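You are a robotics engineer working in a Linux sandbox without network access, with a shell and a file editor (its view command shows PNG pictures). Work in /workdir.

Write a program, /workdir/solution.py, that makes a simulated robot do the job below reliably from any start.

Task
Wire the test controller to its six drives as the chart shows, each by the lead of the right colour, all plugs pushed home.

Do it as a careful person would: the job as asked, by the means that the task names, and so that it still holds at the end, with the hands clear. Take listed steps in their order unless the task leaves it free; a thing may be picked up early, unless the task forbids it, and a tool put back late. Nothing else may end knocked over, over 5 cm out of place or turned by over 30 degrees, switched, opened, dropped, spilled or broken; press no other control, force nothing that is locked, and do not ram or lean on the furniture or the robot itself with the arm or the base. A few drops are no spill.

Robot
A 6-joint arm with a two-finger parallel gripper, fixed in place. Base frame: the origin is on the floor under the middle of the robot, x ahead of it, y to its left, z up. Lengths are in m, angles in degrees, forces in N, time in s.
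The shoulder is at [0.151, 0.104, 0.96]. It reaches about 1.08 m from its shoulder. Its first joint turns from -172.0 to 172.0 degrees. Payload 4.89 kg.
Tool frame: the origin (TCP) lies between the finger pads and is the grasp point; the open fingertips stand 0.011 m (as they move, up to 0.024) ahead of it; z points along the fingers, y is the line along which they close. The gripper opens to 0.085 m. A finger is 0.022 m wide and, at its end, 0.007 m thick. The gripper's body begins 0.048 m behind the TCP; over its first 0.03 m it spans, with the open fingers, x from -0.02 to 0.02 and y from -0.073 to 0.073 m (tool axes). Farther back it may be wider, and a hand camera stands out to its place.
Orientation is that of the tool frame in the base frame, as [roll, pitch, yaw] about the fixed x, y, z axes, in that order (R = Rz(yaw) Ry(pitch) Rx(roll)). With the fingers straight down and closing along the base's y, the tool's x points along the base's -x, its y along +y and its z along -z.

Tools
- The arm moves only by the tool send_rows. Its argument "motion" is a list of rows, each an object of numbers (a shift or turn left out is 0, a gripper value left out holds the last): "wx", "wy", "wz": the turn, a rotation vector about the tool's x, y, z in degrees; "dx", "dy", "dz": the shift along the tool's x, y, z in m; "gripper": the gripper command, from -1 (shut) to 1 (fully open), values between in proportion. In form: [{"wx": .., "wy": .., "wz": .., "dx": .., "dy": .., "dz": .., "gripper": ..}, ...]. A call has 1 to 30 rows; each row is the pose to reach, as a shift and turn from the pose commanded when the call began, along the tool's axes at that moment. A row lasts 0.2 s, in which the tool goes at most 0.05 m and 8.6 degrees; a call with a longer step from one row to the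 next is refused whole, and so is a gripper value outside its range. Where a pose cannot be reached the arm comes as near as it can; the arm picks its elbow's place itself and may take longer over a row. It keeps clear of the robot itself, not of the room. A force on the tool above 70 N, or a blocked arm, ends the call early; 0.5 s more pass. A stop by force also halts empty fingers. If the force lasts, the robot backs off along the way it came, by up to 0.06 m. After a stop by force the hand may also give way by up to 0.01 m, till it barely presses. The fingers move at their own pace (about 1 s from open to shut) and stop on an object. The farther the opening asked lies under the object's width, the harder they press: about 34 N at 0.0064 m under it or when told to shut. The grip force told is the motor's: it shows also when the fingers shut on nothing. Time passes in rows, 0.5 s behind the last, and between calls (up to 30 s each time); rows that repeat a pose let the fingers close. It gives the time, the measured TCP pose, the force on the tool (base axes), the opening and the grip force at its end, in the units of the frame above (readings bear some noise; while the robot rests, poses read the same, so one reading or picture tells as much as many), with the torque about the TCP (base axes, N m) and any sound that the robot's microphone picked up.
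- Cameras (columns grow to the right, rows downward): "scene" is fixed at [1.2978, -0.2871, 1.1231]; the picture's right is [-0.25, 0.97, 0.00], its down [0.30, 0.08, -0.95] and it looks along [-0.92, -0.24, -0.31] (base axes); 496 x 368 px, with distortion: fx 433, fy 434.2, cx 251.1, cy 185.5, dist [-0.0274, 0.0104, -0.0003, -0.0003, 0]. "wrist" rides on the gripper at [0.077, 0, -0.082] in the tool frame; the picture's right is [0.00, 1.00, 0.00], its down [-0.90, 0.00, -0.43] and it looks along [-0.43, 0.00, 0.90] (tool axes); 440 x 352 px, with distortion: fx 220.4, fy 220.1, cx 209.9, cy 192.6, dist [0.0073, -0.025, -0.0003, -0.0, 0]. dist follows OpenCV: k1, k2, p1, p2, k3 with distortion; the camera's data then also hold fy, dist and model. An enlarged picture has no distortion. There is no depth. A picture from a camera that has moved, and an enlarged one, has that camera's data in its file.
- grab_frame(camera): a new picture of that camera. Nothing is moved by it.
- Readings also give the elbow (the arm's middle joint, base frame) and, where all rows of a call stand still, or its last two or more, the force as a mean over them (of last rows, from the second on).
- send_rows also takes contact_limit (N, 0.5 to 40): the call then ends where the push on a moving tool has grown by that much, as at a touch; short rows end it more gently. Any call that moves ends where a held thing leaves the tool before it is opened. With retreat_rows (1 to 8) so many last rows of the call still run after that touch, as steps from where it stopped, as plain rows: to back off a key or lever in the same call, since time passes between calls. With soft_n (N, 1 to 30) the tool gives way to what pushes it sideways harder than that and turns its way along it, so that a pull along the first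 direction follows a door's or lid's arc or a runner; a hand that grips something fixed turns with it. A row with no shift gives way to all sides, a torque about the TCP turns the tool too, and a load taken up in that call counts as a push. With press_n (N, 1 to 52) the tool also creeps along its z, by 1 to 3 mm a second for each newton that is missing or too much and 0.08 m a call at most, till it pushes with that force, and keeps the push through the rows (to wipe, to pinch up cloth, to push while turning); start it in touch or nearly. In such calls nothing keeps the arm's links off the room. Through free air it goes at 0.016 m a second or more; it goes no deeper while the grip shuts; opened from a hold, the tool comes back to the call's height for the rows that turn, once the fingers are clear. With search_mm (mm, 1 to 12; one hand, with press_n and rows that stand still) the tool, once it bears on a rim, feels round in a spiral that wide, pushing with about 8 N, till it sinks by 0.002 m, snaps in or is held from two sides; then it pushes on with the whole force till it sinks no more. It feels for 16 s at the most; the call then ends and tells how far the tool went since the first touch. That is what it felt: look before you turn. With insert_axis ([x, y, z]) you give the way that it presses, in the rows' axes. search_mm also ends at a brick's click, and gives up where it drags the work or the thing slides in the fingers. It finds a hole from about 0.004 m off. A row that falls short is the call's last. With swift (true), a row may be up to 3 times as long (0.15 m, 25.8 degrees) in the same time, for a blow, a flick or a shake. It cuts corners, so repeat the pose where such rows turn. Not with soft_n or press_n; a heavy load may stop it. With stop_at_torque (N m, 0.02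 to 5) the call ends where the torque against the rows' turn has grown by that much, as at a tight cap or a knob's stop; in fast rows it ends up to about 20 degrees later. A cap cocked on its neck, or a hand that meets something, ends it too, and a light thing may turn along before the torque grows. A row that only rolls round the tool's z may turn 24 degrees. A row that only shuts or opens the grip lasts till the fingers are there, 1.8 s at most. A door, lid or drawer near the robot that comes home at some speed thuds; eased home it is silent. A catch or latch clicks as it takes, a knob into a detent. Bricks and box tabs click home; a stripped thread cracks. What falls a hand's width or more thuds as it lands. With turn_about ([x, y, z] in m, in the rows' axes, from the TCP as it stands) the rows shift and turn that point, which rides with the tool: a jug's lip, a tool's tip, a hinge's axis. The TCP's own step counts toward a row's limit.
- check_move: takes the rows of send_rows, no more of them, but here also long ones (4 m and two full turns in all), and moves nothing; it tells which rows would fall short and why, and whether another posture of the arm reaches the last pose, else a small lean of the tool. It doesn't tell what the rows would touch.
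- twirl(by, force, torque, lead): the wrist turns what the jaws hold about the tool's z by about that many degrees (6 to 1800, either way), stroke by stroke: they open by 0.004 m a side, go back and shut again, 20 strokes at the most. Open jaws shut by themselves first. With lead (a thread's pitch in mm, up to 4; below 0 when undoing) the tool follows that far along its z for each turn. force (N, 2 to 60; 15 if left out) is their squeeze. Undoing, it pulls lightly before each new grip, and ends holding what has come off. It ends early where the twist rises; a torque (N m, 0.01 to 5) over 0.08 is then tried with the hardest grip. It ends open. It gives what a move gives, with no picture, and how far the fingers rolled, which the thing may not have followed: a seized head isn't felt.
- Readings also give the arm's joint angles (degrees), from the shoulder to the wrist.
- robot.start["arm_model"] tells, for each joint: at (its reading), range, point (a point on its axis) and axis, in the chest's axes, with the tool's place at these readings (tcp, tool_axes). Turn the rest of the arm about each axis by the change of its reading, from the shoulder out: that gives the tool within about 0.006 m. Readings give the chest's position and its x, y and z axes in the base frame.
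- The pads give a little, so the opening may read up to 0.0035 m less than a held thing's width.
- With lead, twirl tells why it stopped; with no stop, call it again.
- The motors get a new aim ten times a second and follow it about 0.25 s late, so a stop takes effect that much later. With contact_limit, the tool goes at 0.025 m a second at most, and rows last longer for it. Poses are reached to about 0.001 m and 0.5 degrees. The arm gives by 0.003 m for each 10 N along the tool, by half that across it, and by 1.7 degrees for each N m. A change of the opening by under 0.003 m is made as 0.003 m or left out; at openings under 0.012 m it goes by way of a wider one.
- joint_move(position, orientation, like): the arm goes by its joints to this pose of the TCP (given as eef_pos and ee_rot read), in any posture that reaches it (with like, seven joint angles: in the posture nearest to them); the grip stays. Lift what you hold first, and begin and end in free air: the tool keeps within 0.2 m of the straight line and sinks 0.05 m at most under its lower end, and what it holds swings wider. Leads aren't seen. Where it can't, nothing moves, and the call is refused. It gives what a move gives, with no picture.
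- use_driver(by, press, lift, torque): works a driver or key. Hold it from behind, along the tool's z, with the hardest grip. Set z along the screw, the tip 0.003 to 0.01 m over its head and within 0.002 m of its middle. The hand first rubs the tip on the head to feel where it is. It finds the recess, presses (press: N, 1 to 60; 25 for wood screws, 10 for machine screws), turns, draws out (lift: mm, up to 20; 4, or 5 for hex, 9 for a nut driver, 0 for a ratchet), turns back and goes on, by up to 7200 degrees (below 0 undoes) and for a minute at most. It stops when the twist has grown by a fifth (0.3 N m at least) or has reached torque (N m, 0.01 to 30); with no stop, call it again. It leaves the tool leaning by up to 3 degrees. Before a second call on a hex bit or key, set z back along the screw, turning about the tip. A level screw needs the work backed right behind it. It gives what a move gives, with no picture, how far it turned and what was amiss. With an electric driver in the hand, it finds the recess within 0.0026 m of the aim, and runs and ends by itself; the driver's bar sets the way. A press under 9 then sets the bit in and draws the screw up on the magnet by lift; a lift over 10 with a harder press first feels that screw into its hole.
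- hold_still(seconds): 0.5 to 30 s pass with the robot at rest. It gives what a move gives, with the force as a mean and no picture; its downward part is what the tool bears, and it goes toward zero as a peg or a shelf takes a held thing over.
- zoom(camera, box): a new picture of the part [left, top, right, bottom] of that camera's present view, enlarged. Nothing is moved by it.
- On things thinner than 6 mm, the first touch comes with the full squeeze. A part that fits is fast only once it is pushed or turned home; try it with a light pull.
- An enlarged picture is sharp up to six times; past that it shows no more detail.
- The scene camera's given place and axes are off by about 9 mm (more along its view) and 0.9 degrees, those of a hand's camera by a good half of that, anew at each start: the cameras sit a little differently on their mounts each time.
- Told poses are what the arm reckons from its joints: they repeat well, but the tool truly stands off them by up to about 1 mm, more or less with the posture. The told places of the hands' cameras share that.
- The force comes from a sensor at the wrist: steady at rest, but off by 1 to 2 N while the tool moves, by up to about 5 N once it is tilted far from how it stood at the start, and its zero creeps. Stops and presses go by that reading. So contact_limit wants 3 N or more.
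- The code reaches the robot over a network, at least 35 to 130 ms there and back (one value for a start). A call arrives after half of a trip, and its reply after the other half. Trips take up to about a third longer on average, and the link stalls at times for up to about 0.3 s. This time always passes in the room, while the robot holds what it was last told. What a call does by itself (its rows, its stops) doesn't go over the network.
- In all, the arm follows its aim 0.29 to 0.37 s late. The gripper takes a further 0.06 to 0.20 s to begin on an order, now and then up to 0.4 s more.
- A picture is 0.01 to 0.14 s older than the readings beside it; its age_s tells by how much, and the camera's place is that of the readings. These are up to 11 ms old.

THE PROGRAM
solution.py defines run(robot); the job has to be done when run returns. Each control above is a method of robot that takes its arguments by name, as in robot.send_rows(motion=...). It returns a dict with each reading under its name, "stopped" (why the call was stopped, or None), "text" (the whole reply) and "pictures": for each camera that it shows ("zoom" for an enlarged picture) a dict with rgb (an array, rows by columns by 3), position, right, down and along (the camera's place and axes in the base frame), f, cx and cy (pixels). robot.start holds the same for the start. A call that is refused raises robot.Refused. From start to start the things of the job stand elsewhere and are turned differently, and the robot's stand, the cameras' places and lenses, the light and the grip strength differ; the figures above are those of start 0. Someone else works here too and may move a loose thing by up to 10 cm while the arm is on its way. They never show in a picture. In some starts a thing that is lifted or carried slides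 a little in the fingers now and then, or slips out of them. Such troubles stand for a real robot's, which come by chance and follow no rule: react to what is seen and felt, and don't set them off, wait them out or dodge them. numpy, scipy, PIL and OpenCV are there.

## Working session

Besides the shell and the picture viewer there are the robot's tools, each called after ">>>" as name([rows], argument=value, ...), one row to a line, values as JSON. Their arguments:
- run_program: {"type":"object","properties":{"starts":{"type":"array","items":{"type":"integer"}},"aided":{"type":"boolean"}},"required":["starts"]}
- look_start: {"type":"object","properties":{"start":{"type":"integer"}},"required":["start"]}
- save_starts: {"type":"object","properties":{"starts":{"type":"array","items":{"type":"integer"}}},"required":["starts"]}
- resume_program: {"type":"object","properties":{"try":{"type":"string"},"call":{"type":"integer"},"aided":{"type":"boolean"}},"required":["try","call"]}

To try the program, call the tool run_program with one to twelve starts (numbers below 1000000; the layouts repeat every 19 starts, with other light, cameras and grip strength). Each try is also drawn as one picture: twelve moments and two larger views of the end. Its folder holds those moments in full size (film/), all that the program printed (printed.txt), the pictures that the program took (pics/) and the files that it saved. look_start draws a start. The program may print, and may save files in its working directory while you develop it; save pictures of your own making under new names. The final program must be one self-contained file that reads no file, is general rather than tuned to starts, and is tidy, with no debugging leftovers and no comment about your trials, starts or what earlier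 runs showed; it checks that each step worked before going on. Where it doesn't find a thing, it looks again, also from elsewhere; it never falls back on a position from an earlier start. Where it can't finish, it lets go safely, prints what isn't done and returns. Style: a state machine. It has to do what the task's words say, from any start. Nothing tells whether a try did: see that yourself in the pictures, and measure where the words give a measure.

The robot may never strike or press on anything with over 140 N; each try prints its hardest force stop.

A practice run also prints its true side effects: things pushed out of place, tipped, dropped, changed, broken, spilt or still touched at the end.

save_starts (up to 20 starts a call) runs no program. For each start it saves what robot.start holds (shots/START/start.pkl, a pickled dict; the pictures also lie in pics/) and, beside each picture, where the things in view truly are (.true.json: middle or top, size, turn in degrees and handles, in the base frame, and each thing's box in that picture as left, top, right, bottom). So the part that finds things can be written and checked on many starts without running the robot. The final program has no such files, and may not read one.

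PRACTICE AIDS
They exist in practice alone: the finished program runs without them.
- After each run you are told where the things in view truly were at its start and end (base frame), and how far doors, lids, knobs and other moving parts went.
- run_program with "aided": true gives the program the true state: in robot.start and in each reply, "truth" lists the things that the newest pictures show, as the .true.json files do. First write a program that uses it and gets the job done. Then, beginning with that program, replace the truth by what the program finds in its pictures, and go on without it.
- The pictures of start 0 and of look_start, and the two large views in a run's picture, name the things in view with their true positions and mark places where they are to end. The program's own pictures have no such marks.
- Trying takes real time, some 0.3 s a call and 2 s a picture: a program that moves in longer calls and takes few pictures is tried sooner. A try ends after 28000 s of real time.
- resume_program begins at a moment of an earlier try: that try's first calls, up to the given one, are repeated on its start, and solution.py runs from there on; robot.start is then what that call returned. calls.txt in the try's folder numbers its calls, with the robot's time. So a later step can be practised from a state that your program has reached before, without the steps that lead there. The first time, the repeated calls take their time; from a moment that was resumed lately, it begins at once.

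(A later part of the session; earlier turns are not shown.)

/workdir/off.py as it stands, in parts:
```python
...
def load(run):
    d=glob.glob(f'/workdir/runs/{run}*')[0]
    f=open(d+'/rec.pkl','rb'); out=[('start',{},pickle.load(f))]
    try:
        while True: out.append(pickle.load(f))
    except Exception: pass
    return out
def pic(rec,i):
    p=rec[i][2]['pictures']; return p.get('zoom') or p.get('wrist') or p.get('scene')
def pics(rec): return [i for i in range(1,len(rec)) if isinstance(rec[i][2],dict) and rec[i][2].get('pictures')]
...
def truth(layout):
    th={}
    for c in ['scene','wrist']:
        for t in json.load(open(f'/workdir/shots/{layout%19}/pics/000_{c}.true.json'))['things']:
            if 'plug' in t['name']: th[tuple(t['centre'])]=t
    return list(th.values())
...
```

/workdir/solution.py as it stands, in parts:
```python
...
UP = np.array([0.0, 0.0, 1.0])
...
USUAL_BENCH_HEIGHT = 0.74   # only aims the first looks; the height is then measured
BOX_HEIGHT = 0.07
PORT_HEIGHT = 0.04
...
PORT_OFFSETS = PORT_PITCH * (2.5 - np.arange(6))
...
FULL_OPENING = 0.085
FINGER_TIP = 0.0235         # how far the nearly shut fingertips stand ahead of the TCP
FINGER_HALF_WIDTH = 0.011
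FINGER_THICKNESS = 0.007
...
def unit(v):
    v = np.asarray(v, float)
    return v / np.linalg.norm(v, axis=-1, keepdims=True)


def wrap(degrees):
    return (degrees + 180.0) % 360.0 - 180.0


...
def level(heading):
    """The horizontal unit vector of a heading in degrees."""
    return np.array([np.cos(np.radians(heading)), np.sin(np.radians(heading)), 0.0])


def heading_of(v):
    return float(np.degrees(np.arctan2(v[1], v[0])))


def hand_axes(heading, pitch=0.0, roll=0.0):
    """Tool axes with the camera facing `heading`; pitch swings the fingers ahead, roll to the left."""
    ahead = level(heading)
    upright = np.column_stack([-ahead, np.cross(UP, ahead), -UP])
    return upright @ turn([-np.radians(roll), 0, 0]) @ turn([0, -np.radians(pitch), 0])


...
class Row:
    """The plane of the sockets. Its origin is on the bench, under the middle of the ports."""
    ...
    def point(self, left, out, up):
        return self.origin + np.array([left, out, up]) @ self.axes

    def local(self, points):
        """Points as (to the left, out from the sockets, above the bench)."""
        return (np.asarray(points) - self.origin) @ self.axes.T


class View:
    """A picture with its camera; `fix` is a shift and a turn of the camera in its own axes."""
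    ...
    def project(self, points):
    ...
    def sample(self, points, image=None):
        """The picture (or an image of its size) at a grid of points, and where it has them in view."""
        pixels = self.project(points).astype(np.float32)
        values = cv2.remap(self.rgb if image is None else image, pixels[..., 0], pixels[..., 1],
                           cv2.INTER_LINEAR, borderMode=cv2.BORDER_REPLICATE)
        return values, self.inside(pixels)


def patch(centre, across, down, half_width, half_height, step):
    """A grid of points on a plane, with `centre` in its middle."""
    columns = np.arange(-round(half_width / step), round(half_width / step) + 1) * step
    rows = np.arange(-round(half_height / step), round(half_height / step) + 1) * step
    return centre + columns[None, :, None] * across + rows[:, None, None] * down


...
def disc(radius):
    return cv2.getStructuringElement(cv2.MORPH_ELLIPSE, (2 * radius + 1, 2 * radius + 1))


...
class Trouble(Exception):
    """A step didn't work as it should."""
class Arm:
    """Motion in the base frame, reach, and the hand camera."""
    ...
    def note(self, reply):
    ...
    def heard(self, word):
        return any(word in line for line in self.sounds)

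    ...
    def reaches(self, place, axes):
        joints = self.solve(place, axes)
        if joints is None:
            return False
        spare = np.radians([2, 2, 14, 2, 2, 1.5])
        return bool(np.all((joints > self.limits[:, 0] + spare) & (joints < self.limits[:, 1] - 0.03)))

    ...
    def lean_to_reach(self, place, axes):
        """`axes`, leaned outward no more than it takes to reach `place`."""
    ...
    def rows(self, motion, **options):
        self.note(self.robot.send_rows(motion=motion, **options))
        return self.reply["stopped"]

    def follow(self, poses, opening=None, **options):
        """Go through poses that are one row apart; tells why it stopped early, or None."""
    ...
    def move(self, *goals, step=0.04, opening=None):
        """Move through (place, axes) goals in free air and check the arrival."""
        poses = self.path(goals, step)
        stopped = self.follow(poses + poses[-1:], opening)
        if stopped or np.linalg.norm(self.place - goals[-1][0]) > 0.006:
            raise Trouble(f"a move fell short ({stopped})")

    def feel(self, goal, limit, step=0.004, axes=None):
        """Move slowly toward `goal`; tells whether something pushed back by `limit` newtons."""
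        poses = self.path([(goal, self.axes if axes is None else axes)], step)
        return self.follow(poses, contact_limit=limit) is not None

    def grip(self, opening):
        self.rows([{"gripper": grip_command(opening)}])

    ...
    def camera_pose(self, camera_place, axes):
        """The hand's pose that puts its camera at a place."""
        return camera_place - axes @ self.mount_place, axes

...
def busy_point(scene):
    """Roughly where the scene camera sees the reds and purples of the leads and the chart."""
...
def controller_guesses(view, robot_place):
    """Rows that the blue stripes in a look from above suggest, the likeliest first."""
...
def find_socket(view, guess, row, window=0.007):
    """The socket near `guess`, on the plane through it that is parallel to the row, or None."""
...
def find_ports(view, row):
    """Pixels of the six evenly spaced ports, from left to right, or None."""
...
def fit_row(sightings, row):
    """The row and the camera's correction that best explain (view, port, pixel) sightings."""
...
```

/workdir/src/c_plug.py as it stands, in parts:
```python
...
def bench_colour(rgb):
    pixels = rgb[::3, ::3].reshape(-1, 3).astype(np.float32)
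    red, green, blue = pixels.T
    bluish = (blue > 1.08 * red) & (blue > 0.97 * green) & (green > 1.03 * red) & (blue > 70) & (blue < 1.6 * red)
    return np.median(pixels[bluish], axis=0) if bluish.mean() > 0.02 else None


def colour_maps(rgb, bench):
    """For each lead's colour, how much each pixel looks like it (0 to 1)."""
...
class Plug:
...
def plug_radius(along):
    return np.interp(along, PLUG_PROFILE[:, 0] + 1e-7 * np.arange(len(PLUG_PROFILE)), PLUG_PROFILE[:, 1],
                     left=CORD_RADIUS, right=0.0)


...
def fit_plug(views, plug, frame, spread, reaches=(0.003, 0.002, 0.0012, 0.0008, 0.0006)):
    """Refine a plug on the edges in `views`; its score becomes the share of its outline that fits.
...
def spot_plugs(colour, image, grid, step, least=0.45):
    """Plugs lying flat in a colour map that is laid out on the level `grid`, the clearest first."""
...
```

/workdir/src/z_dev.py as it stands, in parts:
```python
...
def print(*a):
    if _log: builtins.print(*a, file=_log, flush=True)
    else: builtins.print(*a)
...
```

View /workdir/tmp/v.png

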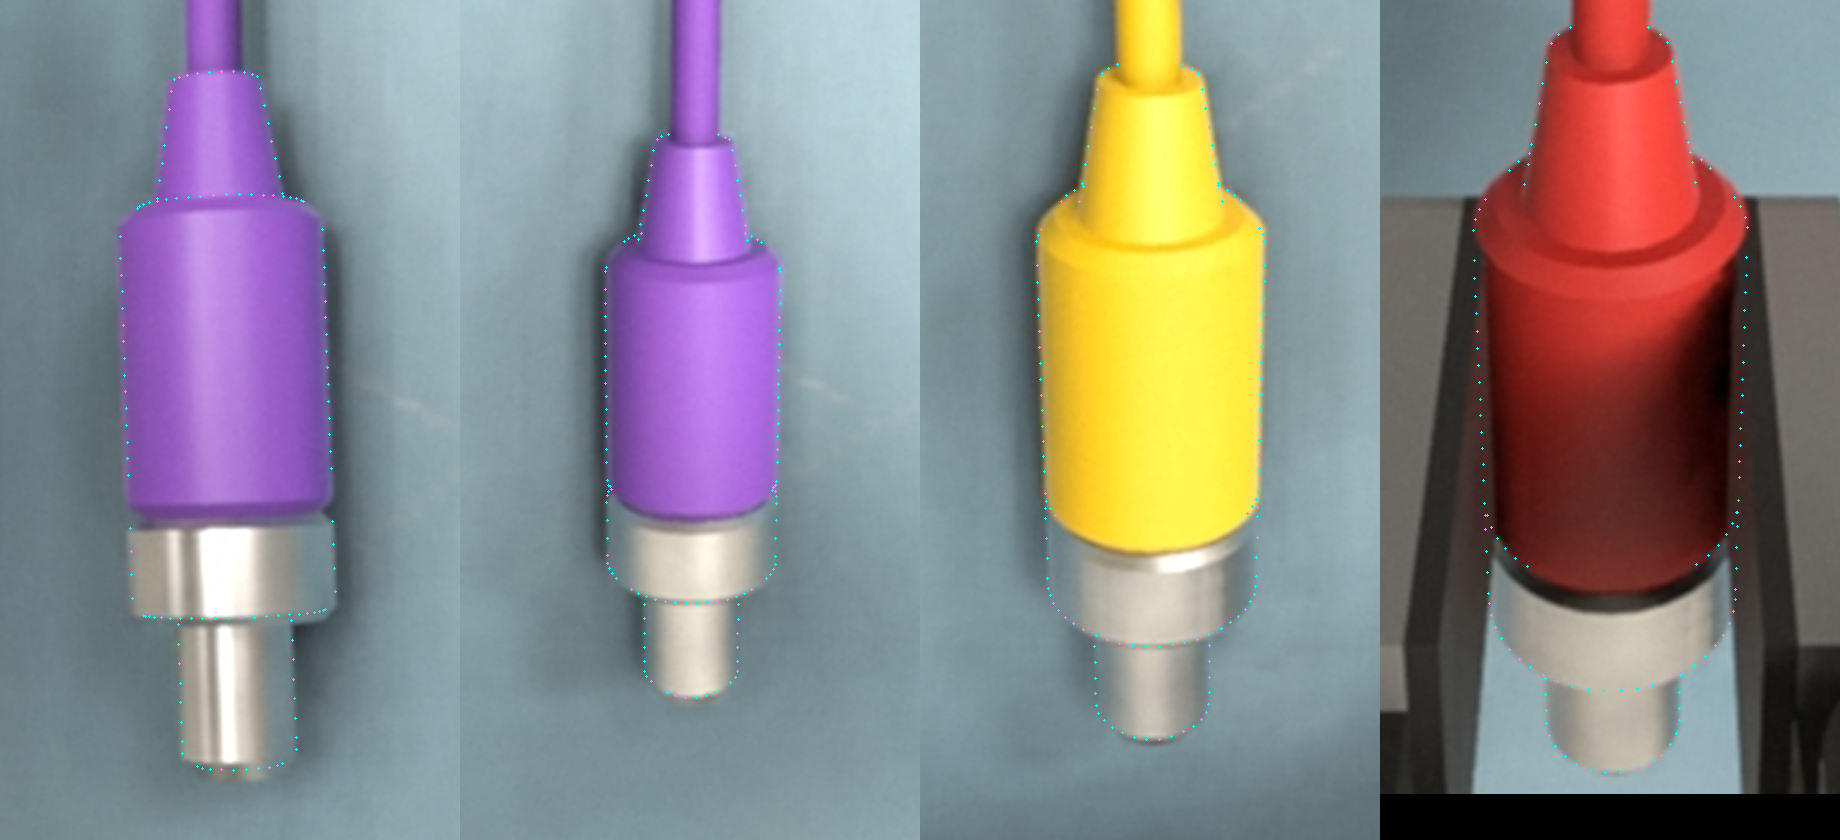

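```bash
cd /workdir; cat > src/d_bench.py <<'E'


# ------------------------------------------------------------------------ the bench's top

@dataclass
class Socket:
    name: str
    place: np.ndarray
    colour: str = ""        # of the lead that belongs in it
    filled: bool = False

    def seated_plug(self, row):
        return Plug(self.colour, self.place - PLUG_SHOULDER * row.inward, row.inward)


def near_plug(points, plug, margin, eye=None):
    """Which of the points lie over a plug, as seen from `eye` or from straight above."""
    ends = np.array([plug.along(PLUG_REAR), plug.along(PLUG_TIP)])
    if eye is not None:
        ends = eye + (ends - eye) * ((points[..., 2].mean() - eye[2]) / (ends[:, 2:] - eye[2]))
    length = np.linalg.norm((ends[1] - ends[0])[:2])
    direction = (ends[1] - ends[0])[:2] / length
    offsets = (points - ends[0])[..., :2]
    along = PLUG_REAR + (offsets @ direction) * (PLUG_TIP - PLUG_REAR) / length
    aside = np.abs(offsets @ [-direction[1], direction[0]])
    radius = np.maximum(plug_radius(along - margin), plug_radius(along + margin))
    return (along > PLUG_REAR - margin) & (along < PLUG_TIP + margin) & (aside < radius + margin)


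class Chartlet:
    """Colour maps of a piece of the bench, laid out on a level grid at the height of a lying plug."""

    def __init__(self, views, grid, step, row, seated, bench):
        self.views, self.grid, self.step = views, grid, step
        self.maps = {colour: np.zeros(grid.shape[:2], np.float32) for colour in COLOURS}
        self.view_maps = []
        best = np.zeros(grid.shape[:2])
        in_front = row.local(grid)[..., 1] > 0.004
        for view in views:
            own_bench = bench_colour(view.rgb)
            maps = colour_maps(view.rgb, bench if own_bench is None else own_bench)
            self.view_maps.append(maps)
            pixels = view.project(grid)
            margin = np.minimum(pixels, np.array(view.rgb.shape[1::-1]) - 1 - pixels).min(axis=-1)
            use = in_front & (margin > best)
            best = np.where(use, margin, best)
            shown = np.ones(grid.shape[:2], bool)
            for plug in seated:
                shown &= ~near_plug(grid, plug, 0.003, view.place)
            for colour in COLOURS:
                self.maps[colour][use] = (view.sample(grid, maps[colour])[0] * shown)[use]
        self.seen = best > 0

    def plugs(self, colour, least=0.45):
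        return spot_plugs(colour, self.maps[colour], self.grid, self.step, least)

    def at(self, points, image):
        """Values of an image on the grid at points of the bench."""
        across, down = self.grid[0, 1] - self.grid[0, 0], self.grid[1, 0] - self.grid[0, 0]
        offsets = np.asarray(points) - self.grid[0, 0]
        cells = np.array([offsets @ down, offsets @ across]) / self.step ** 2
        return ndimage.map_coordinates(np.float32(image), cells, order=1)

    def shows(self, plug):
        """How much of a plug's barrel shows its colour, in the view that shows it best."""
        points = patch(plug.centre, plug.axis, unit(np.cross(UP, plug.axis)), 0.008, 0.004, 0.001)
        shares = [np.mean(np.prod(view.sample(points, maps[plug.colour]), axis=0))
                  for view, maps in zip(self.views, self.view_maps)]
        return float(max(shares))


@dataclass
class Grasp:
    cost: float
    axes: np.ndarray
    opening: float
    entry: float            # where along the plug the fingers come down
    hold: float             # where along the plug they shut
    back_out: float         # how far to draw the plug back from under a cord before lifting it


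def hand_points(opening):
    """Points on the hand's outside, in the tool's axes."""
    half = opening / 2
    slices = [(FINGER_TIP, 0.011, half + 0.007), (0.012, 0.011, half + 0.013), (0.0, 0.011, half + 0.014),
              (-0.015, 0.012, half + 0.017), (-0.03, 0.014, half + 0.03), (-0.048, 0.02, 0.062),
              (-0.078, 0.022, 0.068), (-0.09, 0.04, 0.04), (-0.14, 0.04, 0.04)]
    points = [(x * depth, y * width, z) for z, depth, width in slices for x in (-1, 0, 1) for y in (-1, -0.6, 0.6, 1)]
    camera = [(0.077 + x, y, -0.082 + z) for x in (-0.02, 0.03) for y in (-0.025, 0.025) for z in (-0.02, 0.012)]
    return np.array(points + camera)


def hand_clearance(place, axes, opening, row, seated):
    """The least distance of the hand from the row of boxes and, seen from above, from seated plugs."""
    points = row.local(place + hand_points(opening) @ axes.T)
    left, out, up = points.T
    clearance = np.maximum.reduce([out, up - BOX_HEIGHT - 0.004, np.abs(left) - 0.415]).min()
    for plug in seated:
        aside = np.abs(left - row.local(plug.centre)[0]) - PLUG_RADIUS
        behind = out - (PLUG_SHOULDER - PLUG_REAR)
        clearance = min(clearance, np.maximum.reduce([aside, behind, up - PORT_HEIGHT - PLUG_RADIUS]).min())
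    return clearance


def grasp_place(point, axes, opening, row, floor=0.0015, deepest=0.0075):
    """The TCP's place with the fingertips round `point`, as deep as the bench allows."""
    corners = np.array([(x * FINGER_HALF_WIDTH, y * (opening / 2 + FINGER_THICKNESS), 0)
                        for x in (-1, 1) for y in (-1, 1)]) @ axes.T
    room = (point[2] + corners[:, 2].min() - row.origin[2] - floor) / -axes[2, 2]
    return point + (min(room, deepest) - FINGER_TIP) * axes[:, 2]


def grasp_axes(arm, plug, row, seated):
    """Ways to hold the hand over a plug within reach and clear of the boxes, with their cost."""
    heading = heading_of(plug.axis)
    slope = float(np.clip(np.degrees(np.arcsin(plug.axis[2])), -25, 25))
    slope = slope if abs(slope) > 8 else 0.0
    leans = [(abs(pitch) * (1 if pitch > 0 else 3) + 2.5 * abs(roll) + 2 * abs(spin), spin, pitch, roll)
             for spin in (0, -8, 8) for pitch in (0, 6, 12, 18, 24, 30, -6, -12) for roll in range(-24, 25, 6)]
    for cost, spin, pitch, roll in sorted(leans):
        axes = hand_axes(heading + spin, slope + pitch, roll)
        place = grasp_place(plug.centre, axes, 0.024, row)
        if hand_clearance(place, axes, 0.024, row, seated) > 0.002 and arm.reaches(place, axes) \
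                and arm.reaches(place - 0.06 * axes[:, 2], axes):
            return axes, cost / 60
    return None, np.inf


def plan_grasp(arm, plug, chartlet, others, row, seated):
    """The least troublesome way to take a plug, or None.

    A cord that lies over the plug is swept aside: the open fingers come down beside it and slide along.
    """
    axes, lean_cost = grasp_axes(arm, plug, row, seated)
    if axes is None:
        return None
    step = 0.001
    ahead = level(heading_of(plug.axis))
    grid = patch(plug.centre, ahead, np.cross(UP, ahead), 0.06, 0.03, step)
    along, aside = np.meshgrid(np.arange(-60, 61) * step, np.abs(np.arange(-30, 31)) * step)
    radius = plug_radius(along)
    own = (aside < radius + 0.0025) & (along < PLUG_TIP + 0.003) | near_plug(grid, plug, 0.003)
    low, high = np.zeros(own.shape, bool), np.zeros(own.shape, bool)
    for colour in COLOURS:
        cord = chartlet.at(grid, chartlet.maps[colour]) > 0.5
        if colour == plug.colour:
            low |= cord & ~own
            continue
        on_top = cord & (aside < radius - 0.001) & (along > PLUG_REAR)
        if colour == "white":
            cord = cv2.morphologyEx(np.uint8(cord), cv2.MORPH_OPEN, disc(1)) > 0
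            on_top &= cord & (along < BARREL_FRONT - 0.002)
            cord &= ~own | on_top
        hanging = [np.linalg.norm((grid - other.along(PLUG_REAR))[..., :2], axis=-1) < 0.075
                   for other in seated if other.colour == colour]
        low |= cord
        high |= cord & (on_top.sum() > 12 or np.any(hanging, axis=0))
    solid = np.any([near_plug(grid, other, 0.0005) for other in others] + [np.zeros(own.shape, bool)], axis=0)
    covering = high & (aside < 0.012)
    grasps = []
    for opening in (0.027, 0.022):
        between = aside < opening / 2
        fingers = ~between & (aside < opening / 2 + 0.011)
        for hold in (0.0, -0.004, -0.008):
            for entry in hold + np.arange(-36, 49, 4) * step:
                landing = np.abs(along - entry) < 0.0125
                swept = (along > min(entry, hold) - 0.0125) & (along < max(entry, hold) + 0.0125)
                in_front = along[covering & (along > entry) & (along < PLUG_TIP + 0.004)]
                cost = (lean_cost + 0.2 * (opening < 0.025) + 50 * abs(hold) + 22 * abs(entry - hold)
                        + min(np.sum(high & between & landing) / 12, 4) + np.sum(high & fingers & landing) / 200
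                        + np.sum(low & (between | fingers) & swept) / 400
                        + np.sum(solid & (between | fingers) & swept) / 15)
                back_out = PLUG_TIP + 0.008 - max(in_front.min(), hold + 0.011) if len(in_front) else 0.0
                grasps.append(Grasp(cost, axes, opening, entry, hold, back_out))
    for grasp in sorted(grasps, key=lambda grasp: grasp.cost):
        place = grasp_place(plug.along(grasp.entry), axes, grasp.opening, row)
        if hand_clearance(place, axes, grasp.opening, row, seated) > 0.002 and arm.reaches(place, axes):
            return grasp
    return None
E
cat > src/f_job.py <<'E'


# --------------------------------------------------------------------------------------- job

CARRY_HEIGHT = 0.095        # of a held plug over the bench
STANDOFF = 0.017            # of its tip from the socket while it is lined up
PIN_LENGTH = PLUG_TIP - PLUG_SHOULDER


class Job:
    """A state machine: each state is a method that does one step, checks it and returns the next state."""

    def __init__(self, robot):
        self.robot = robot
        self.arm = Arm(robot)
        self.row = None
        self.sockets = []
        self.bench = None
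        self.loose = []
        self.plug = self.socket = self.grasp = self.held = None
        self.picks = 0
        self.failures = {colour: 0 for colour in COLOURS}

    def run(self):
        state = self.find_controller
        while state is not None:
            print("state", state.__name__)
            try:
                state = state()
            except (Trouble, self.robot.Refused) as trouble:
                print(f"{state.__name__}: {trouble}")
                state = self.recover

    # Helpers

    @property
    def seated(self):
        return [socket.seated_plug(self.row) for socket in self.sockets if socket.filled]

    def face_row(self, left, spin, pitch, distance, height):
        """Put the camera at a distance from a point of the row, facing it."""
        heading = self.row.heading + spin
        camera = self.row.point(left, 0, height) - distance * level(heading)
        place, axes = self.arm.camera_pose(camera, hand_axes(heading, pitch))
        self.arm.move((place, self.arm.lean_to_reach(place, axes)))

    def held_plug(self):
        centre, axis = self.held
        return Plug(self.plug.colour, self.arm.place + self.arm.axes @ centre, self.arm.axes @ axis)

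    def check_grip(self):
        if not 0.0125 < self.arm.gap < 0.0178:
            raise Trouble(f"the fingers don't hold the plug alone (opening {self.arm.gap})")

    def pose_for_plug(self, centre, heading, also_back=0.0):
        """A pose of the hand that holds the plug level at `centre`, rolled no more than the reach needs."""
        held_centre, held_axis = self.held
        side = unit(np.cross(held_axis, [0, 0, 1.0]))
        in_hand = np.column_stack([-held_axis, side, np.cross(-held_axis, side)])
        for roll in sorted(range(-44, 45, 4), key=abs):
            axes = hand_axes(heading, 0, roll) @ in_hand.T
            place = centre - axes @ held_centre
            if all(self.arm.reaches(place + ahead * level(heading), axes) for ahead in {0.0, also_back}):
                return place, axes
        raise Trouble("a pose of the plug is out of reach")

    # States

    def find_controller(self):
        arm = self.arm
        hint = busy_point(View(self.robot.start["pictures"]["scene"]))
        first = arm.azimuth(arm.place if hint is None else hint)
        for swing in (0, -25, 25, -55, 55, -90, 90, -125, 125):
            azimuth = first + swing
            if abs(azimuth) > 150:
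                continue
            self.swing_to(azimuth)
            for row in controller_guesses(arm.look(), arm.pivots[0])[:2]:
                self.row = row
                self.face_row(0, 0, 15, 0.19, 0.24)
                view = arm.look()
                pixels = find_ports(view, row)
                if pixels is not None:
                    self.sightings = [(view, np.arange(6), pixels)]
                    self.row, _, error = fit_row(self.sightings, row)
                    if error < 0.5:
                        return self.calibrate
        self.row = None
        return None

    def swing_to(self, azimuth):
        """Go round the robot, high above everything, and look down and outward."""
        arm = self.arm
        now = arm.azimuth(arm.place)
        goals = []
        for angle in np.linspace(now, azimuth, int(abs(azimuth - now) / 30) + 2)[1:]:
            place = arm.pivots[0] + 0.5 * level(angle)
            goals.append((np.r_[place[:2], USUAL_BENCH_HEIGHT + 0.48], hand_axes(angle)))
        arm.move(*goals, opening=FULL_OPENING)

    def calibrate(self):
        for look in ((0, 35, 35, 0.2, 0.15), (0, -35, 35, 0.2, 0.15), (0, 0, 0, 0.14, 0.21)):
            self.face_row(*look)
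            view = self.arm.look()
            found = [find_socket(view, self.row.point(left, 0, PORT_HEIGHT), self.row, 0.013) for left in PORT_OFFSETS]
            ports = [index for index, place in enumerate(found) if place is not None]
            if len(ports) >= 3:
                self.sightings.append((view, np.array(ports), view.project([found[index] for index in ports])))
                self.row, self.arm.fix, error = fit_row(self.sightings, self.row)
        if len(self.sightings) < 4 or error > 0.4:
            raise Trouble("the looks at the ports don't agree")
        print(self.row, self.arm.fix, error)
        self.bench = bench_colour(view.rgb)
        self.sockets = [Socket(name, self.row.point(left, 0, PORT_HEIGHT)) for name, left in zip("ABCDEF", PORT_OFFSETS)]
        for socket, colour, left in zip(self.sockets[:6], ("red", "orange", "green", "purple", "yellow", "white"),
                                        (0.37, -0.2, 0.285, -0.285, 0.2, -0.37)):
            socket.colour = colour
            self.sockets.append(Socket("drive " + colour, self.row.point(left, 0, PORT_HEIGHT), colour))
        return self.survey

    def survey(self):
        arm, row = self.arm, self.row
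        self.face_row(0, 0, -12, 0.19, 0.52)
        views = [arm.look(row.point(left, 0.165, 0), 1.8) for left in (0.215, -0.215)]
        grid = patch(row.point(0, 0.2, PLUG_RADIUS), row.left, row.inward, 0.5, 0.2, 0.001)
        self.overview = Chartlet(views, grid, 0.001, row, self.seated, self.bench)
        for socket in self.sockets:
            if socket.filled:
                print("  seated", socket.name, round(self.overview.shows(socket.seated_plug(row)), 2))
        self.loose = []
        for colour in COLOURS:
            wanted = sum(socket.colour == colour and not socket.filled for socket in self.sockets)
            self.loose += self.overview.plugs(colour)[:wanted] if wanted else []
        for plug in self.loose:
            print("  loose", plug.colour, row.local(plug.centre), round(wrap(heading_of(plug.axis) - row.heading)), round(plug.score, 2))
        return self.choose

    def choose(self):
        row = self.row
        if all(socket.filled for socket in self.sockets) or self.picks >= 24:
            return None
        options = []
        for plug in self.loose:
            others = [other for other in self.loose if other is not plug]
            grasp = plan_grasp(self.arm, plug, self.overview, others, row, self.seated)
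            if grasp is None:
                continue
            ends = [socket for socket in self.sockets if socket.colour == plug.colour]
            ends.sort(key=lambda socket: -row.local(socket.place)[0])
            cost = min(grasp.cost, 4) + 1.5 * self.failures[plug.colour]
            if any(socket.filled for socket in ends):
                socket = next(socket for socket in ends if not socket.filled)
                cost -= 3
            else:
                mate = next((other for other in others if other.colour == plug.colour), plug)
                socket = ends[0] if (plug.centre - mate.centre) @ row.left >= 0 else ends[1]
                drag = np.linalg.norm(mate.along(PLUG_REAR) - socket.seated_plug(row).along(PLUG_REAR)) - 0.25
                span = [row.local(end.place)[0] for end in ends]
                covered = sum(span[1] < row.local(other.centre)[0] < span[0] for other in others if other is not mate)
                cost += 5 * max(drag, 0) + 0.3 * covered
            options.append((cost, plug, socket))
        if not options:
            return None
        cost, self.plug, self.socket = min(options, key=lambda option: option[0])
        self.picks += 1
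        print("  chose", self.plug.colour, row.local(self.plug.centre), "->", self.socket.name, round(cost, 2))
        return self.inspect

    def inspect(self):
        """Look at the chosen plug from right above, and plan the grasp."""
        arm, row, plug = self.arm, self.row, self.plug
        axes, _ = grasp_axes(arm, plug, row, self.seated)
        place, _ = arm.camera_pose(plug.centre - 0.195 * axes[:, 2], axes)
        for back in (0, 0.02, 0.04, 0.06, 0.08):
            if arm.reaches(place + back * axes[:, 0], axes):
                break
        arm.move((place + back * axes[:, 0], axes), opening=0.027)
        self.top_view = arm.look(plug.centre, 2.4)
        grid = patch(plug.centre, row.left, row.inward, 0.08, 0.08, 0.001)
        chartlet = Chartlet([self.top_view], grid, 0.001, row, self.seated, self.bench)
        nearby = [other for colour in COLOURS for other in chartlet.plugs(colour, 0.4)]
        alike = [other for other in nearby if other.colour == plug.colour]
        if not alike:
            raise Trouble("the plug is no longer there")
        found = min(alike, key=lambda other: np.linalg.norm(other.centre - plug.centre))
        self.plug = fit_plug([self.top_view], found, hand_axes(heading_of(found.axis)),
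                             np.array([0.004, 0.004, 0.003, 0.01, 0.1, 0.15]))
        others = [other for other in nearby if other is not found]
        self.grasp = plan_grasp(arm, self.plug, chartlet, others, row, self.seated)
        print("  plug", row.local(self.plug.centre), self.plug.axis, round(self.plug.score, 2), round(found.score, 2))
        if self.grasp is None:
            raise Trouble("no way to take the plug")
        print("  grasp", {k: np.round(v, 3) for k, v in vars(self.grasp).items() if k != "axes"}, self.grasp.axes[:, 2])
        return self.take_plug

    def take_plug(self):
        arm, row, grasp = self.arm, self.row, self.grasp
        axes, down = grasp.axes, grasp.axes[:, 2]
        hover = grasp_place(self.plug.along(grasp.entry), axes, grasp.opening, row) - 0.05 * down
        arm.move((hover - 0.035 * down if arm.reaches(hover - 0.035 * down, axes) else hover, axes), (hover, axes), opening=grasp.opening)
        view = arm.look(self.plug.along(0.005), 3)
        plug = fit_plug([self.top_view, view], self.plug, axes, np.array([0.003, 0.003, 0.004, 0.01, 0.15, 0.1]))
        check = fit_plug([view], plug, axes, np.full(6, 0.001), (0.001, 0.0006))
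        print("  plug", row.local(plug.centre), plug.axis, round(plug.score, 2), round(check.score, 2))
        if check.score < 0.3:
            raise Trouble("the plug has moved")
        self.plug = plug
        entry = grasp_place(plug.along(grasp.entry), axes, grasp.opening, row)
        hold = grasp_place(plug.along(grasp.hold), axes, grasp.opening, row)
        arm.move((entry - 0.02 * down, axes), step=0.015)
        if abs(grasp.entry - grasp.hold) > 0.001:
            if arm.feel(entry - 0.004 * down, 5, axes=axes) or arm.feel(hold - 0.004 * down, 6, axes=axes):
                print("  met something while sweeping")
        if arm.feel(hold + 0.001 * down, 4, axes=axes):
            print("  touch", (arm.place - hold) @ down)
            if (hold - arm.place) @ down > 0.005:
                raise Trouble("the fingers land on something")
            arm.follow([(arm.place - 0.001 * down, axes)])
        arm.grip(0)
        self.check_grip()
        centre = (plug.centre - arm.place) @ arm.axes * [1, 0, 1]
        self.held = centre, unit(plug.axis @ arm.axes * [1, 0, 1])
        return self.carry

    def carry(self):
        arm, row, socket = self.arm, self.row, self.socket
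        plug = self.held_plug()
        goals = []
        place = arm.place
        if self.grasp.back_out:
            place = place - self.grasp.back_out * level(heading_of(plug.axis)) + 0.004 * UP
            goals.append((place, arm.axes))
        anchors = [other.along(PLUG_REAR) for other in self.seated if other.colour == plug.colour]
        if anchors:
            away = (plug.along(PLUG_REAR) - anchors[0]) * [1, 1, 0]
            place = place - unit(away) * np.clip(np.linalg.norm(away) - 0.27, 0, 0.04)
        place = place + (row.origin[2] + CARRY_HEIGHT - plug.centre[2]) * UP
        goals.append((place, arm.lean_to_reach(place, arm.axes)))
        arm.move(*goals, step=0.02)
        self.check_grip()
        self.measure_held(arm.look(self.held_plug().along(0.005), 3.4))
        ready = socket.place - (PLUG_TIP + STANDOFF) * row.inward
        above = ready + (CARRY_HEIGHT - PORT_HEIGHT) * UP
        arm.move(self.pose_for_plug(above - 0.04 * row.inward, row.heading), step=0.03)
        self.check_grip()
        arm.move(self.pose_for_plug(above, row.heading), self.pose_for_plug(ready, row.heading, 0.035), step=0.015)
        self.check_grip()
        return self.line_up

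    def measure_held(self, view):
        arm = self.arm
        plug = fit_plug([view], self.held_plug(), arm.axes, np.array([0.004, 0.001, 0.004, 0.01, 0.2, 0.015]))
        before = self.held
        self.held = (plug.centre - arm.place) @ arm.axes, plug.axis @ arm.axes
        print("  held", self.held, round(plug.score, 2), "was", before)
        return plug

    def line_up(self):
        arm, row, socket = self.arm, self.row, self.socket
        for _ in range(4):
            view = arm.look(self.held_plug().along(0.015), 3.1)
            plug = self.measure_held(view)
            hole = find_socket(view, socket.place, row, 0.004)
            print("  hole", None if hole is None else row.axes @ (hole - socket.place))
            self.hole = socket.place if hole is None else hole
            miss = row.axes @ (self.hole - STANDOFF * row.inward - plug.along(PLUG_TIP))
            tilt = np.degrees(np.arccos(plug.axis @ row.inward))
            print("  miss", miss, tilt)
            if np.linalg.norm(miss) < 0.003 and tilt < 4:
                return self.push_home
            arm.move(self.pose_for_plug(self.hole - (PLUG_TIP + STANDOFF) * row.inward, row.heading, 0.035), step=0.01)
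            self.check_grip()
        raise Trouble("the plug can't be lined up")

    def depth(self):
        return (self.held_plug().along(PLUG_TIP) - self.hole) @ self.row.inward

    def push_home(self):
        arm, row = self.arm, self.row
        place, axes = self.pose_for_plug(self.hole - (PLUG_TIP + 0.004) * row.inward, row.heading, 0.02)
        arm.move((place, axes), step=0.007)
        miss = row.axes @ (self.hole - self.held_plug().along(PLUG_TIP))
        print("  miss", miss)
        arm.sounds.clear()
        arm.feel(place + (0.004 + PIN_LENGTH + 0.008) * row.inward, 8, step=0.002, axes=axes)
        print("  depth", self.depth())
        if self.depth() < 0.004:
            arm.rows([{}] * 3, press_n=20, search_mm=4, insert_axis=list(map(float, row.inward @ arm.axes)))
            print("  searched, depth", self.depth())
        if self.depth() < 0.004:
            raise Trouble("the plug didn't enter")
        for limit in (18, 30):
            arm.feel(arm.place + 0.014 * row.inward, limit, step=0.002)
            print("  depth", self.depth())
            if arm.heard("snap"):
                self.socket.filled = True
                return self.let_go
        raise Trouble("the plug didn't snap home")

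    def let_go(self):
        arm = self.arm
        arm.grip(0.026)
        self.held = None
        place = arm.place - 0.07 * arm.axes[:, 2]
        arm.move((place, arm.lean_to_reach(place, arm.axes)), step=0.025)
        return self.survey

    def recover(self):
        arm = self.arm
        if self.plug is None:
            return None
        self.failures[self.plug.colour] += 1
        if self.held is not None and arm.gap > 0.008:
            if self.row.local(self.held_plug().centre)[1] < 0.07:
                arm.move((arm.place - 0.02 * self.row.inward, arm.axes), (arm.place - 0.06 * self.row.inward, arm.axes), step=0.01)
            arm.feel(np.r_[arm.place[:2], self.row.origin[2] + FINGER_TIP + 0.004], 4)
        arm.grip(0.03)
        self.held = None
        place = np.r_[arm.place[:2], max(arm.place[2], self.row.origin[2] + 0.13)]
        arm.move((place, arm.lean_to_reach(place, arm.axes)), step=0.025)
        return self.survey


def run(robot):
    job = Job(robot)
    job.run()
    print("filled", sum(socket.filled for socket in job.sockets), "picks", job.picks, "t", job.arm.reply["t"])
E
cat > build.sh <<'E'
cd /workdir; cat src/[a-s]_*.py src/z_dev.py > solution.py; python3 -m py_compile solution.py && wc -l solution.py
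E
cat > t1.py <<'E'
from off import *
import time
for run,s in [('008_start22',22),('008_start26',26),('008_start27',27),('008_start32',32),('008_start35',35)]:
    r=load(run); P=pics(r)
    l=[x for x in open(glob.glob(f'runs/{run}/log.txt')[0]) if x.startswith('ROW')][0].replace('[',' ').replace(']',' ').split()[1:]
    l=list(map(float,l)); row=Row(np.array(l[:3])+[0,0,.004],l[3]); fix=np.array(l[4:10])
    views=[View(pic(r,i),fix) for i in P[-2:]]
    t=time.time()
    grid = patch(row.point(0, 0.2, PLUG_RADIUS), row.left, row.inward, 0.5, 0.2, 0.001)
    ch=Chartlet(views,grid,0.001,row,[],np.array([120,140,150.]))
    T=truth(s); out=[]
    al=[]
    for c in COLOURS:
        for p in ch.plugs(c,0.3):
            al.append(p)
            tt=[t_ for t_ in T if c in t_['name']]
            if tt:
                t_=min(tt,key=lambda t_:np.linalg.norm(np.array(t_['centre'])-p.centre))
                out.append('%s %.2f d%.1f a%d'%(c[:2],p.score,1000*np.linalg.norm(p.along(.005)-t_['centre']),wrap(heading_of(p.axis)-t_['yaw']-90)))
            else: out.append('%s %.2f h%d'%(c[:2],p.score,wrap(heading_of(p.axis)-row.heading)))
    print(run,round(time.time()-t,2),out)
    class R: start=r[0][2]
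    a=Arm(R); a.note(r[P[-2]-1][2]); t=time.time()
    gs=[plan_grasp(a,p,ch,[o for o in al if o is not p],row,[]) for p in al]
    print('   ',round(time.time()-t,2),[g and (round(g.cost,2),round(float(np.degrees(np.arccos(-g.axes[2,2]))))) for g in gs])
E
python3 t1.py; bash build.sh
```

```text
008_start22 1.32 ['re 0.99 d1.9 a1', 're 0.97 d1.0 a-5', 're 0.50 d121.9 a4', 'or 0.97 d1.4 a-179', 'or 0.94 d1.0 a174', 'or 0.71 d69.7 a10', 'or 0.58 d123.3 a-45', 'or 0.56 d138.2 a40', 'or 0.55 d158.9 a10', 'or 0.54 d164.4 a20', 'ye 1.00 d2.0 a-1', 'ye 0.99 d2.0 a-4', 'ye 0.52 d57.1 a168', 'ye 0.52 d163.4 a175', 'ye 0.52 d113.7 a-11', 'ye 0.52 d53.3 a-14', 'ye 0.51 d171.3 a168', 'gr 0.72 d2.3 a4', 'gr 0.71 d1.3 a2', 'gr 0.51 d269.4 a154', 'gr 0.51 d267.4 a-25', 'pu 0.98 d1.7 a2', 'pu 0.98 d1.1 a0', 'wh 0.99 h9', 'wh 0.97 h0', 'wh 0.83 h0', 'wh 0.34 h-130', 'wh 0.34 h-150', 'wh 0.32 h-150', 'wh 0.32 h-150']
    0.4 [(np.float64(0.0), 0), (np.float64(0.0), 0), (np.float64(1.42), 0), (np.float64(0.0), 0), (np.float64(23.93), 0), (np.float64(0.0), 0), (np.float64(0.02), 0), (np.float64(4.93), 0), (np.float64(20.2), 0), (np.float64(0.05), 0), (np.float64(0.0), 0), (np.float64(0.0), 0), (np.float64(0.0), 0), (np.float64(0.0), 0), (np.float64(0.25), 0), (np.float64(0.0), 0), (np.float64(0.29), 0), (np.float64(23.6), 0), (np.float64(23.53), 0), (np.float64(22.0), 0), (np.float64(28.03), 0), (np.float64(0.0), 0), (np.float64(0.0), 0), (np.float64(0.0), 0), (np.float64(0.0), 0), (np.float64(22.97), 0), (np.float64(0.01), 0), (np.float64(24.52), 0), (np.float64(25.92), 6), (np.float64(25.0), 6)]
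008_start26 1.26 ['re 0.98 d3.3 a2', 're 0.97 d4.2 a4', 'or 0.99 d1.6 a0', 'or 0.97 d1.2 a0', 'or 0.78 d150.8 a30', 'or 0.73 d172.8 a-79', 'or 0.56 d85.5 a170', 'or 0.55 d54.9 a-169', 'or 0.54 d122.9 a-169', 'or 0.53 d49.5 a-169', 'ye 1.00 d3.1 a-1', 'ye 0.99 d3.2 a-1', 'ye 0.53 d136.5 a18', 'ye 0.52 d165.1 a-171', 'ye 0.51 d164.3 a178', 'ye 0.50 d98.2 a168', 'gr 0.74 d2.6 a2', 'gr 0.74 d2.7 a2', 'pu 0.97 d4.1 a2', 'pu 0.96 d4.2 a2', 'wh 0.99 h0', 'wh 0.98 h0', 'wh 0.88 h0', 'wh 0.54 h160', 'wh 0.51 h-179', 'wh 0.38 h-159', 'wh 0.37 h-159', 'wh 0.35 h-129', 'wh 0.30 h-169']
    0.59 [(np.float64(28.97), 0), (np.float64(0.0), 0), (np.float64(23.4), 0), (np.float64(23.6), 0), (np.float64(0.01), 0), (np.float64(0.38), 8), (np.float64(9.38), 6), (np.float64(0.4), 0), (np.float64(3.07), 0), (np.float64(0.0), 0), (np.float64(0.0), 0), (np.float64(0.0), 0), (np.float64(22.96), 0), (np.float64(12.26), 0), (np.float64(0.63), 0), (np.float64(3.85), 0), (np.float64(23.53), 0), (np.float64(0.0), 0), (np.float64(0.2), 12), (np.float64(0.7), 17), (np.float64(0.0), 0), (np.float64(0.0), 0), (np.float64(0.3), 0), (np.float64(0.0), 0), (np.float64(9.07), 0), (np.float64(23.62), 0), (np.float64(24.69), 0), (np.float64(0.25), 6), (np.float64(24.47), 0)]
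008_start27 1.14 ['re 0.99 d2.3 a3', 're 0.98 d2.3 a3', 'or 0.98 d1.8 a-3', 'or 0.98 d2.2 a2', 'or 0.55 d61.2 a166', 'or 0.53 d158.5 a172', 'or 0.53 d35.5 a-167', 'or 0.52 d168.7 a176', 'or 0.48 d174.0 a-167', 'ye 0.99 d3.0 a3', 'ye 0.99 d3.0 a3', 'ye 0.51 d168.2 a173', 'ye 0.49 d170.9 a-166', 'gr 0.80 d1.3 a0', 'gr 0.78 d0.6 a-2', 'gr 0.62 d305.3 a159', 'gr 0.62 d313.5 a-20', 'gr 0.42 d170.2 a57', 'pu 0.99 d3.2 a0', 'pu 0.99 d3.2 a0', 'wh 0.96 h0', 'wh 0.95 h0', 'wh 0.81 h0', 'wh 0.30 h-160']
    0.36 [(np.float64(0.0), 0), (np.float64(0.0), 0), (np.float64(0.0), 0), (np.float64(4.2), 0), (np.float64(0.0), 0), (np.float64(8.6), 0), (np.float64(4.6), 0), (np.float64(0.0), 0), (np.float64(29.19), 0), (np.float64(0.0), 0), (np.float64(0.0), 0), (np.float64(0.0), 0), (np.float64(0.0), 0), (np.float64(23.07), 0), (np.float64(0.0), 0), (np.float64(20.02), 0), (np.float64(24.8), 0), (np.float64(0.0), 0), (np.float64(0.2), 12), (np.float64(0.4), 24), (np.float64(0.0), 0), (np.float64(0.0), 0), (np.float64(20.16), 0), (np.float64(23.67), 0)]
008_start32 1.27 ['re 0.99 d1.6 a0', 're 0.99 d1.5 a0', 're 0.46 d185.8 a120', 'or 0.97 d1.2 a-3', 'or 0.94 d1.0 a-3', 'or 0.57 d170.9 a166', 'or 0.56 d118.8 a-13', 'or 0.55 d157.3 a176', 'or 0.54 d66.6 a-173', 'or 0.53 d120.0 a166', 'ye 1.00 d2.4 a2', 'ye 0.99 d2.6 a2', 'ye 0.50 d162.4 a-177', 'ye 0.50 d61.4 a-167', 'ye 0.49 d173.2 a162', 'gr 0.83 d0.7 a-3', 'gr 0.76 d2.3 a5', 'gr 0.69 d377.6 a6', 'gr 0.50 d172.8 a156', 'pu 0.98 d1.8 a0', 'pu 0.98 d1.9 a0', 'pu 0.51 d89.9 a170', 'wh 0.98 h0', 'wh 0.97 h0', 'wh 0.87 h0', 'wh 0.57 h170', 'wh 0.48 h-179', 'wh 0.31 h-169', 'wh 0.31 h-159']
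    0.38 [(np.float64(0.0), 0), (np.float64(0.0), 0), (np.float64(0.4), 0), (np.float64(23.07), 0), (np.float64(24.01), 0), (np.float64(0.0), 0), (np.float64(0.0), 0), (np.float64(4.8), 0), (np.float64(0.0), 0), (np.float64(0.25), 6), (np.float64(0.0), 0), (np.float64(0.0), 0), (np.float64(0.0), 0), (np.float64(0.27), 0), (np.float64(0.0), 0), (np.float64(9.69), 0), (np.float64(0.0), 0), (np.float64(22.29), 0), (np.float64(0.0), 0), (np.float64(0.0), 0), (np.float64(0.12), 0), (np.float64(1.7), 0), (np.float64(0.0), 0), (np.float64(0.0), 0), (np.float64(16.23), 0), (np.float64(9.47), 0), (np.float64(0.15), 0), (np.float64(25.78), 0), (np.float64(24.32), 0)]
008_start35 1.12 ['re 0.98 d1.5 a-4', 're 0.97 d2.4 a-4', 'or 0.97 d1.1 a-1', 'or 0.95 d1.6 a-1', 'or 0.56 d57.1 a-171', 'or 0.55 d113.9 a-11', 'or 0.54 d171.0 a168', 'or 0.52 d158.6 a178', 'ye 0.99 d1.6 a0', 'ye 0.99 d1.5 a0', 'ye 0.52 d167.3 a-170', 'ye 0.50 d173.0 a170', 'gr 0.90 d1.6 a-3', 'gr 0.89 d2.3 a-3', 'gr 0.60 d271.4 a-163', 'gr 0.60 d272.4 a16', 'pu 0.94 d2.2 a5', 'pu 0.90 d0.9 a-3', 'wh 0.99 h-29', 'wh 0.98 h-29', 'wh 0.80 h0', 'wh 0.55 h159', 'wh 0.53 h150', 'wh 0.51 h140', 'wh 0.50 h150']
    0.32 [(np.float64(0.0), 0), (np.float64(0.0), 0), (np.float64(0.0), 0), (np.float64(0.0), 0), (np.float64(0.0), 0), (np.float64(0.0), 0), (np.float64(0.0), 0), (np.float64(0.0), 0), (np.float64(0.0), 0), (np.float64(0.0), 0), (np.float64(0.0), 0), (np.float64(1.91), 0), (np.float64(0.0), 0), (np.float64(0.0), 0), (np.float64(19.75), 0), (np.float64(26.73), 0), (np.float64(0.0), 0), (np.float64(0.26), 6), (np.float64(7.8), 0), (np.float64(0.0), 0), (np.float64(22.19), 0), (np.float64(8.93), 0), (np.float64(0.0), 0), (np.float64(0.0), 0), (np.float64(6.87), 0)]
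1184 solution.py
```

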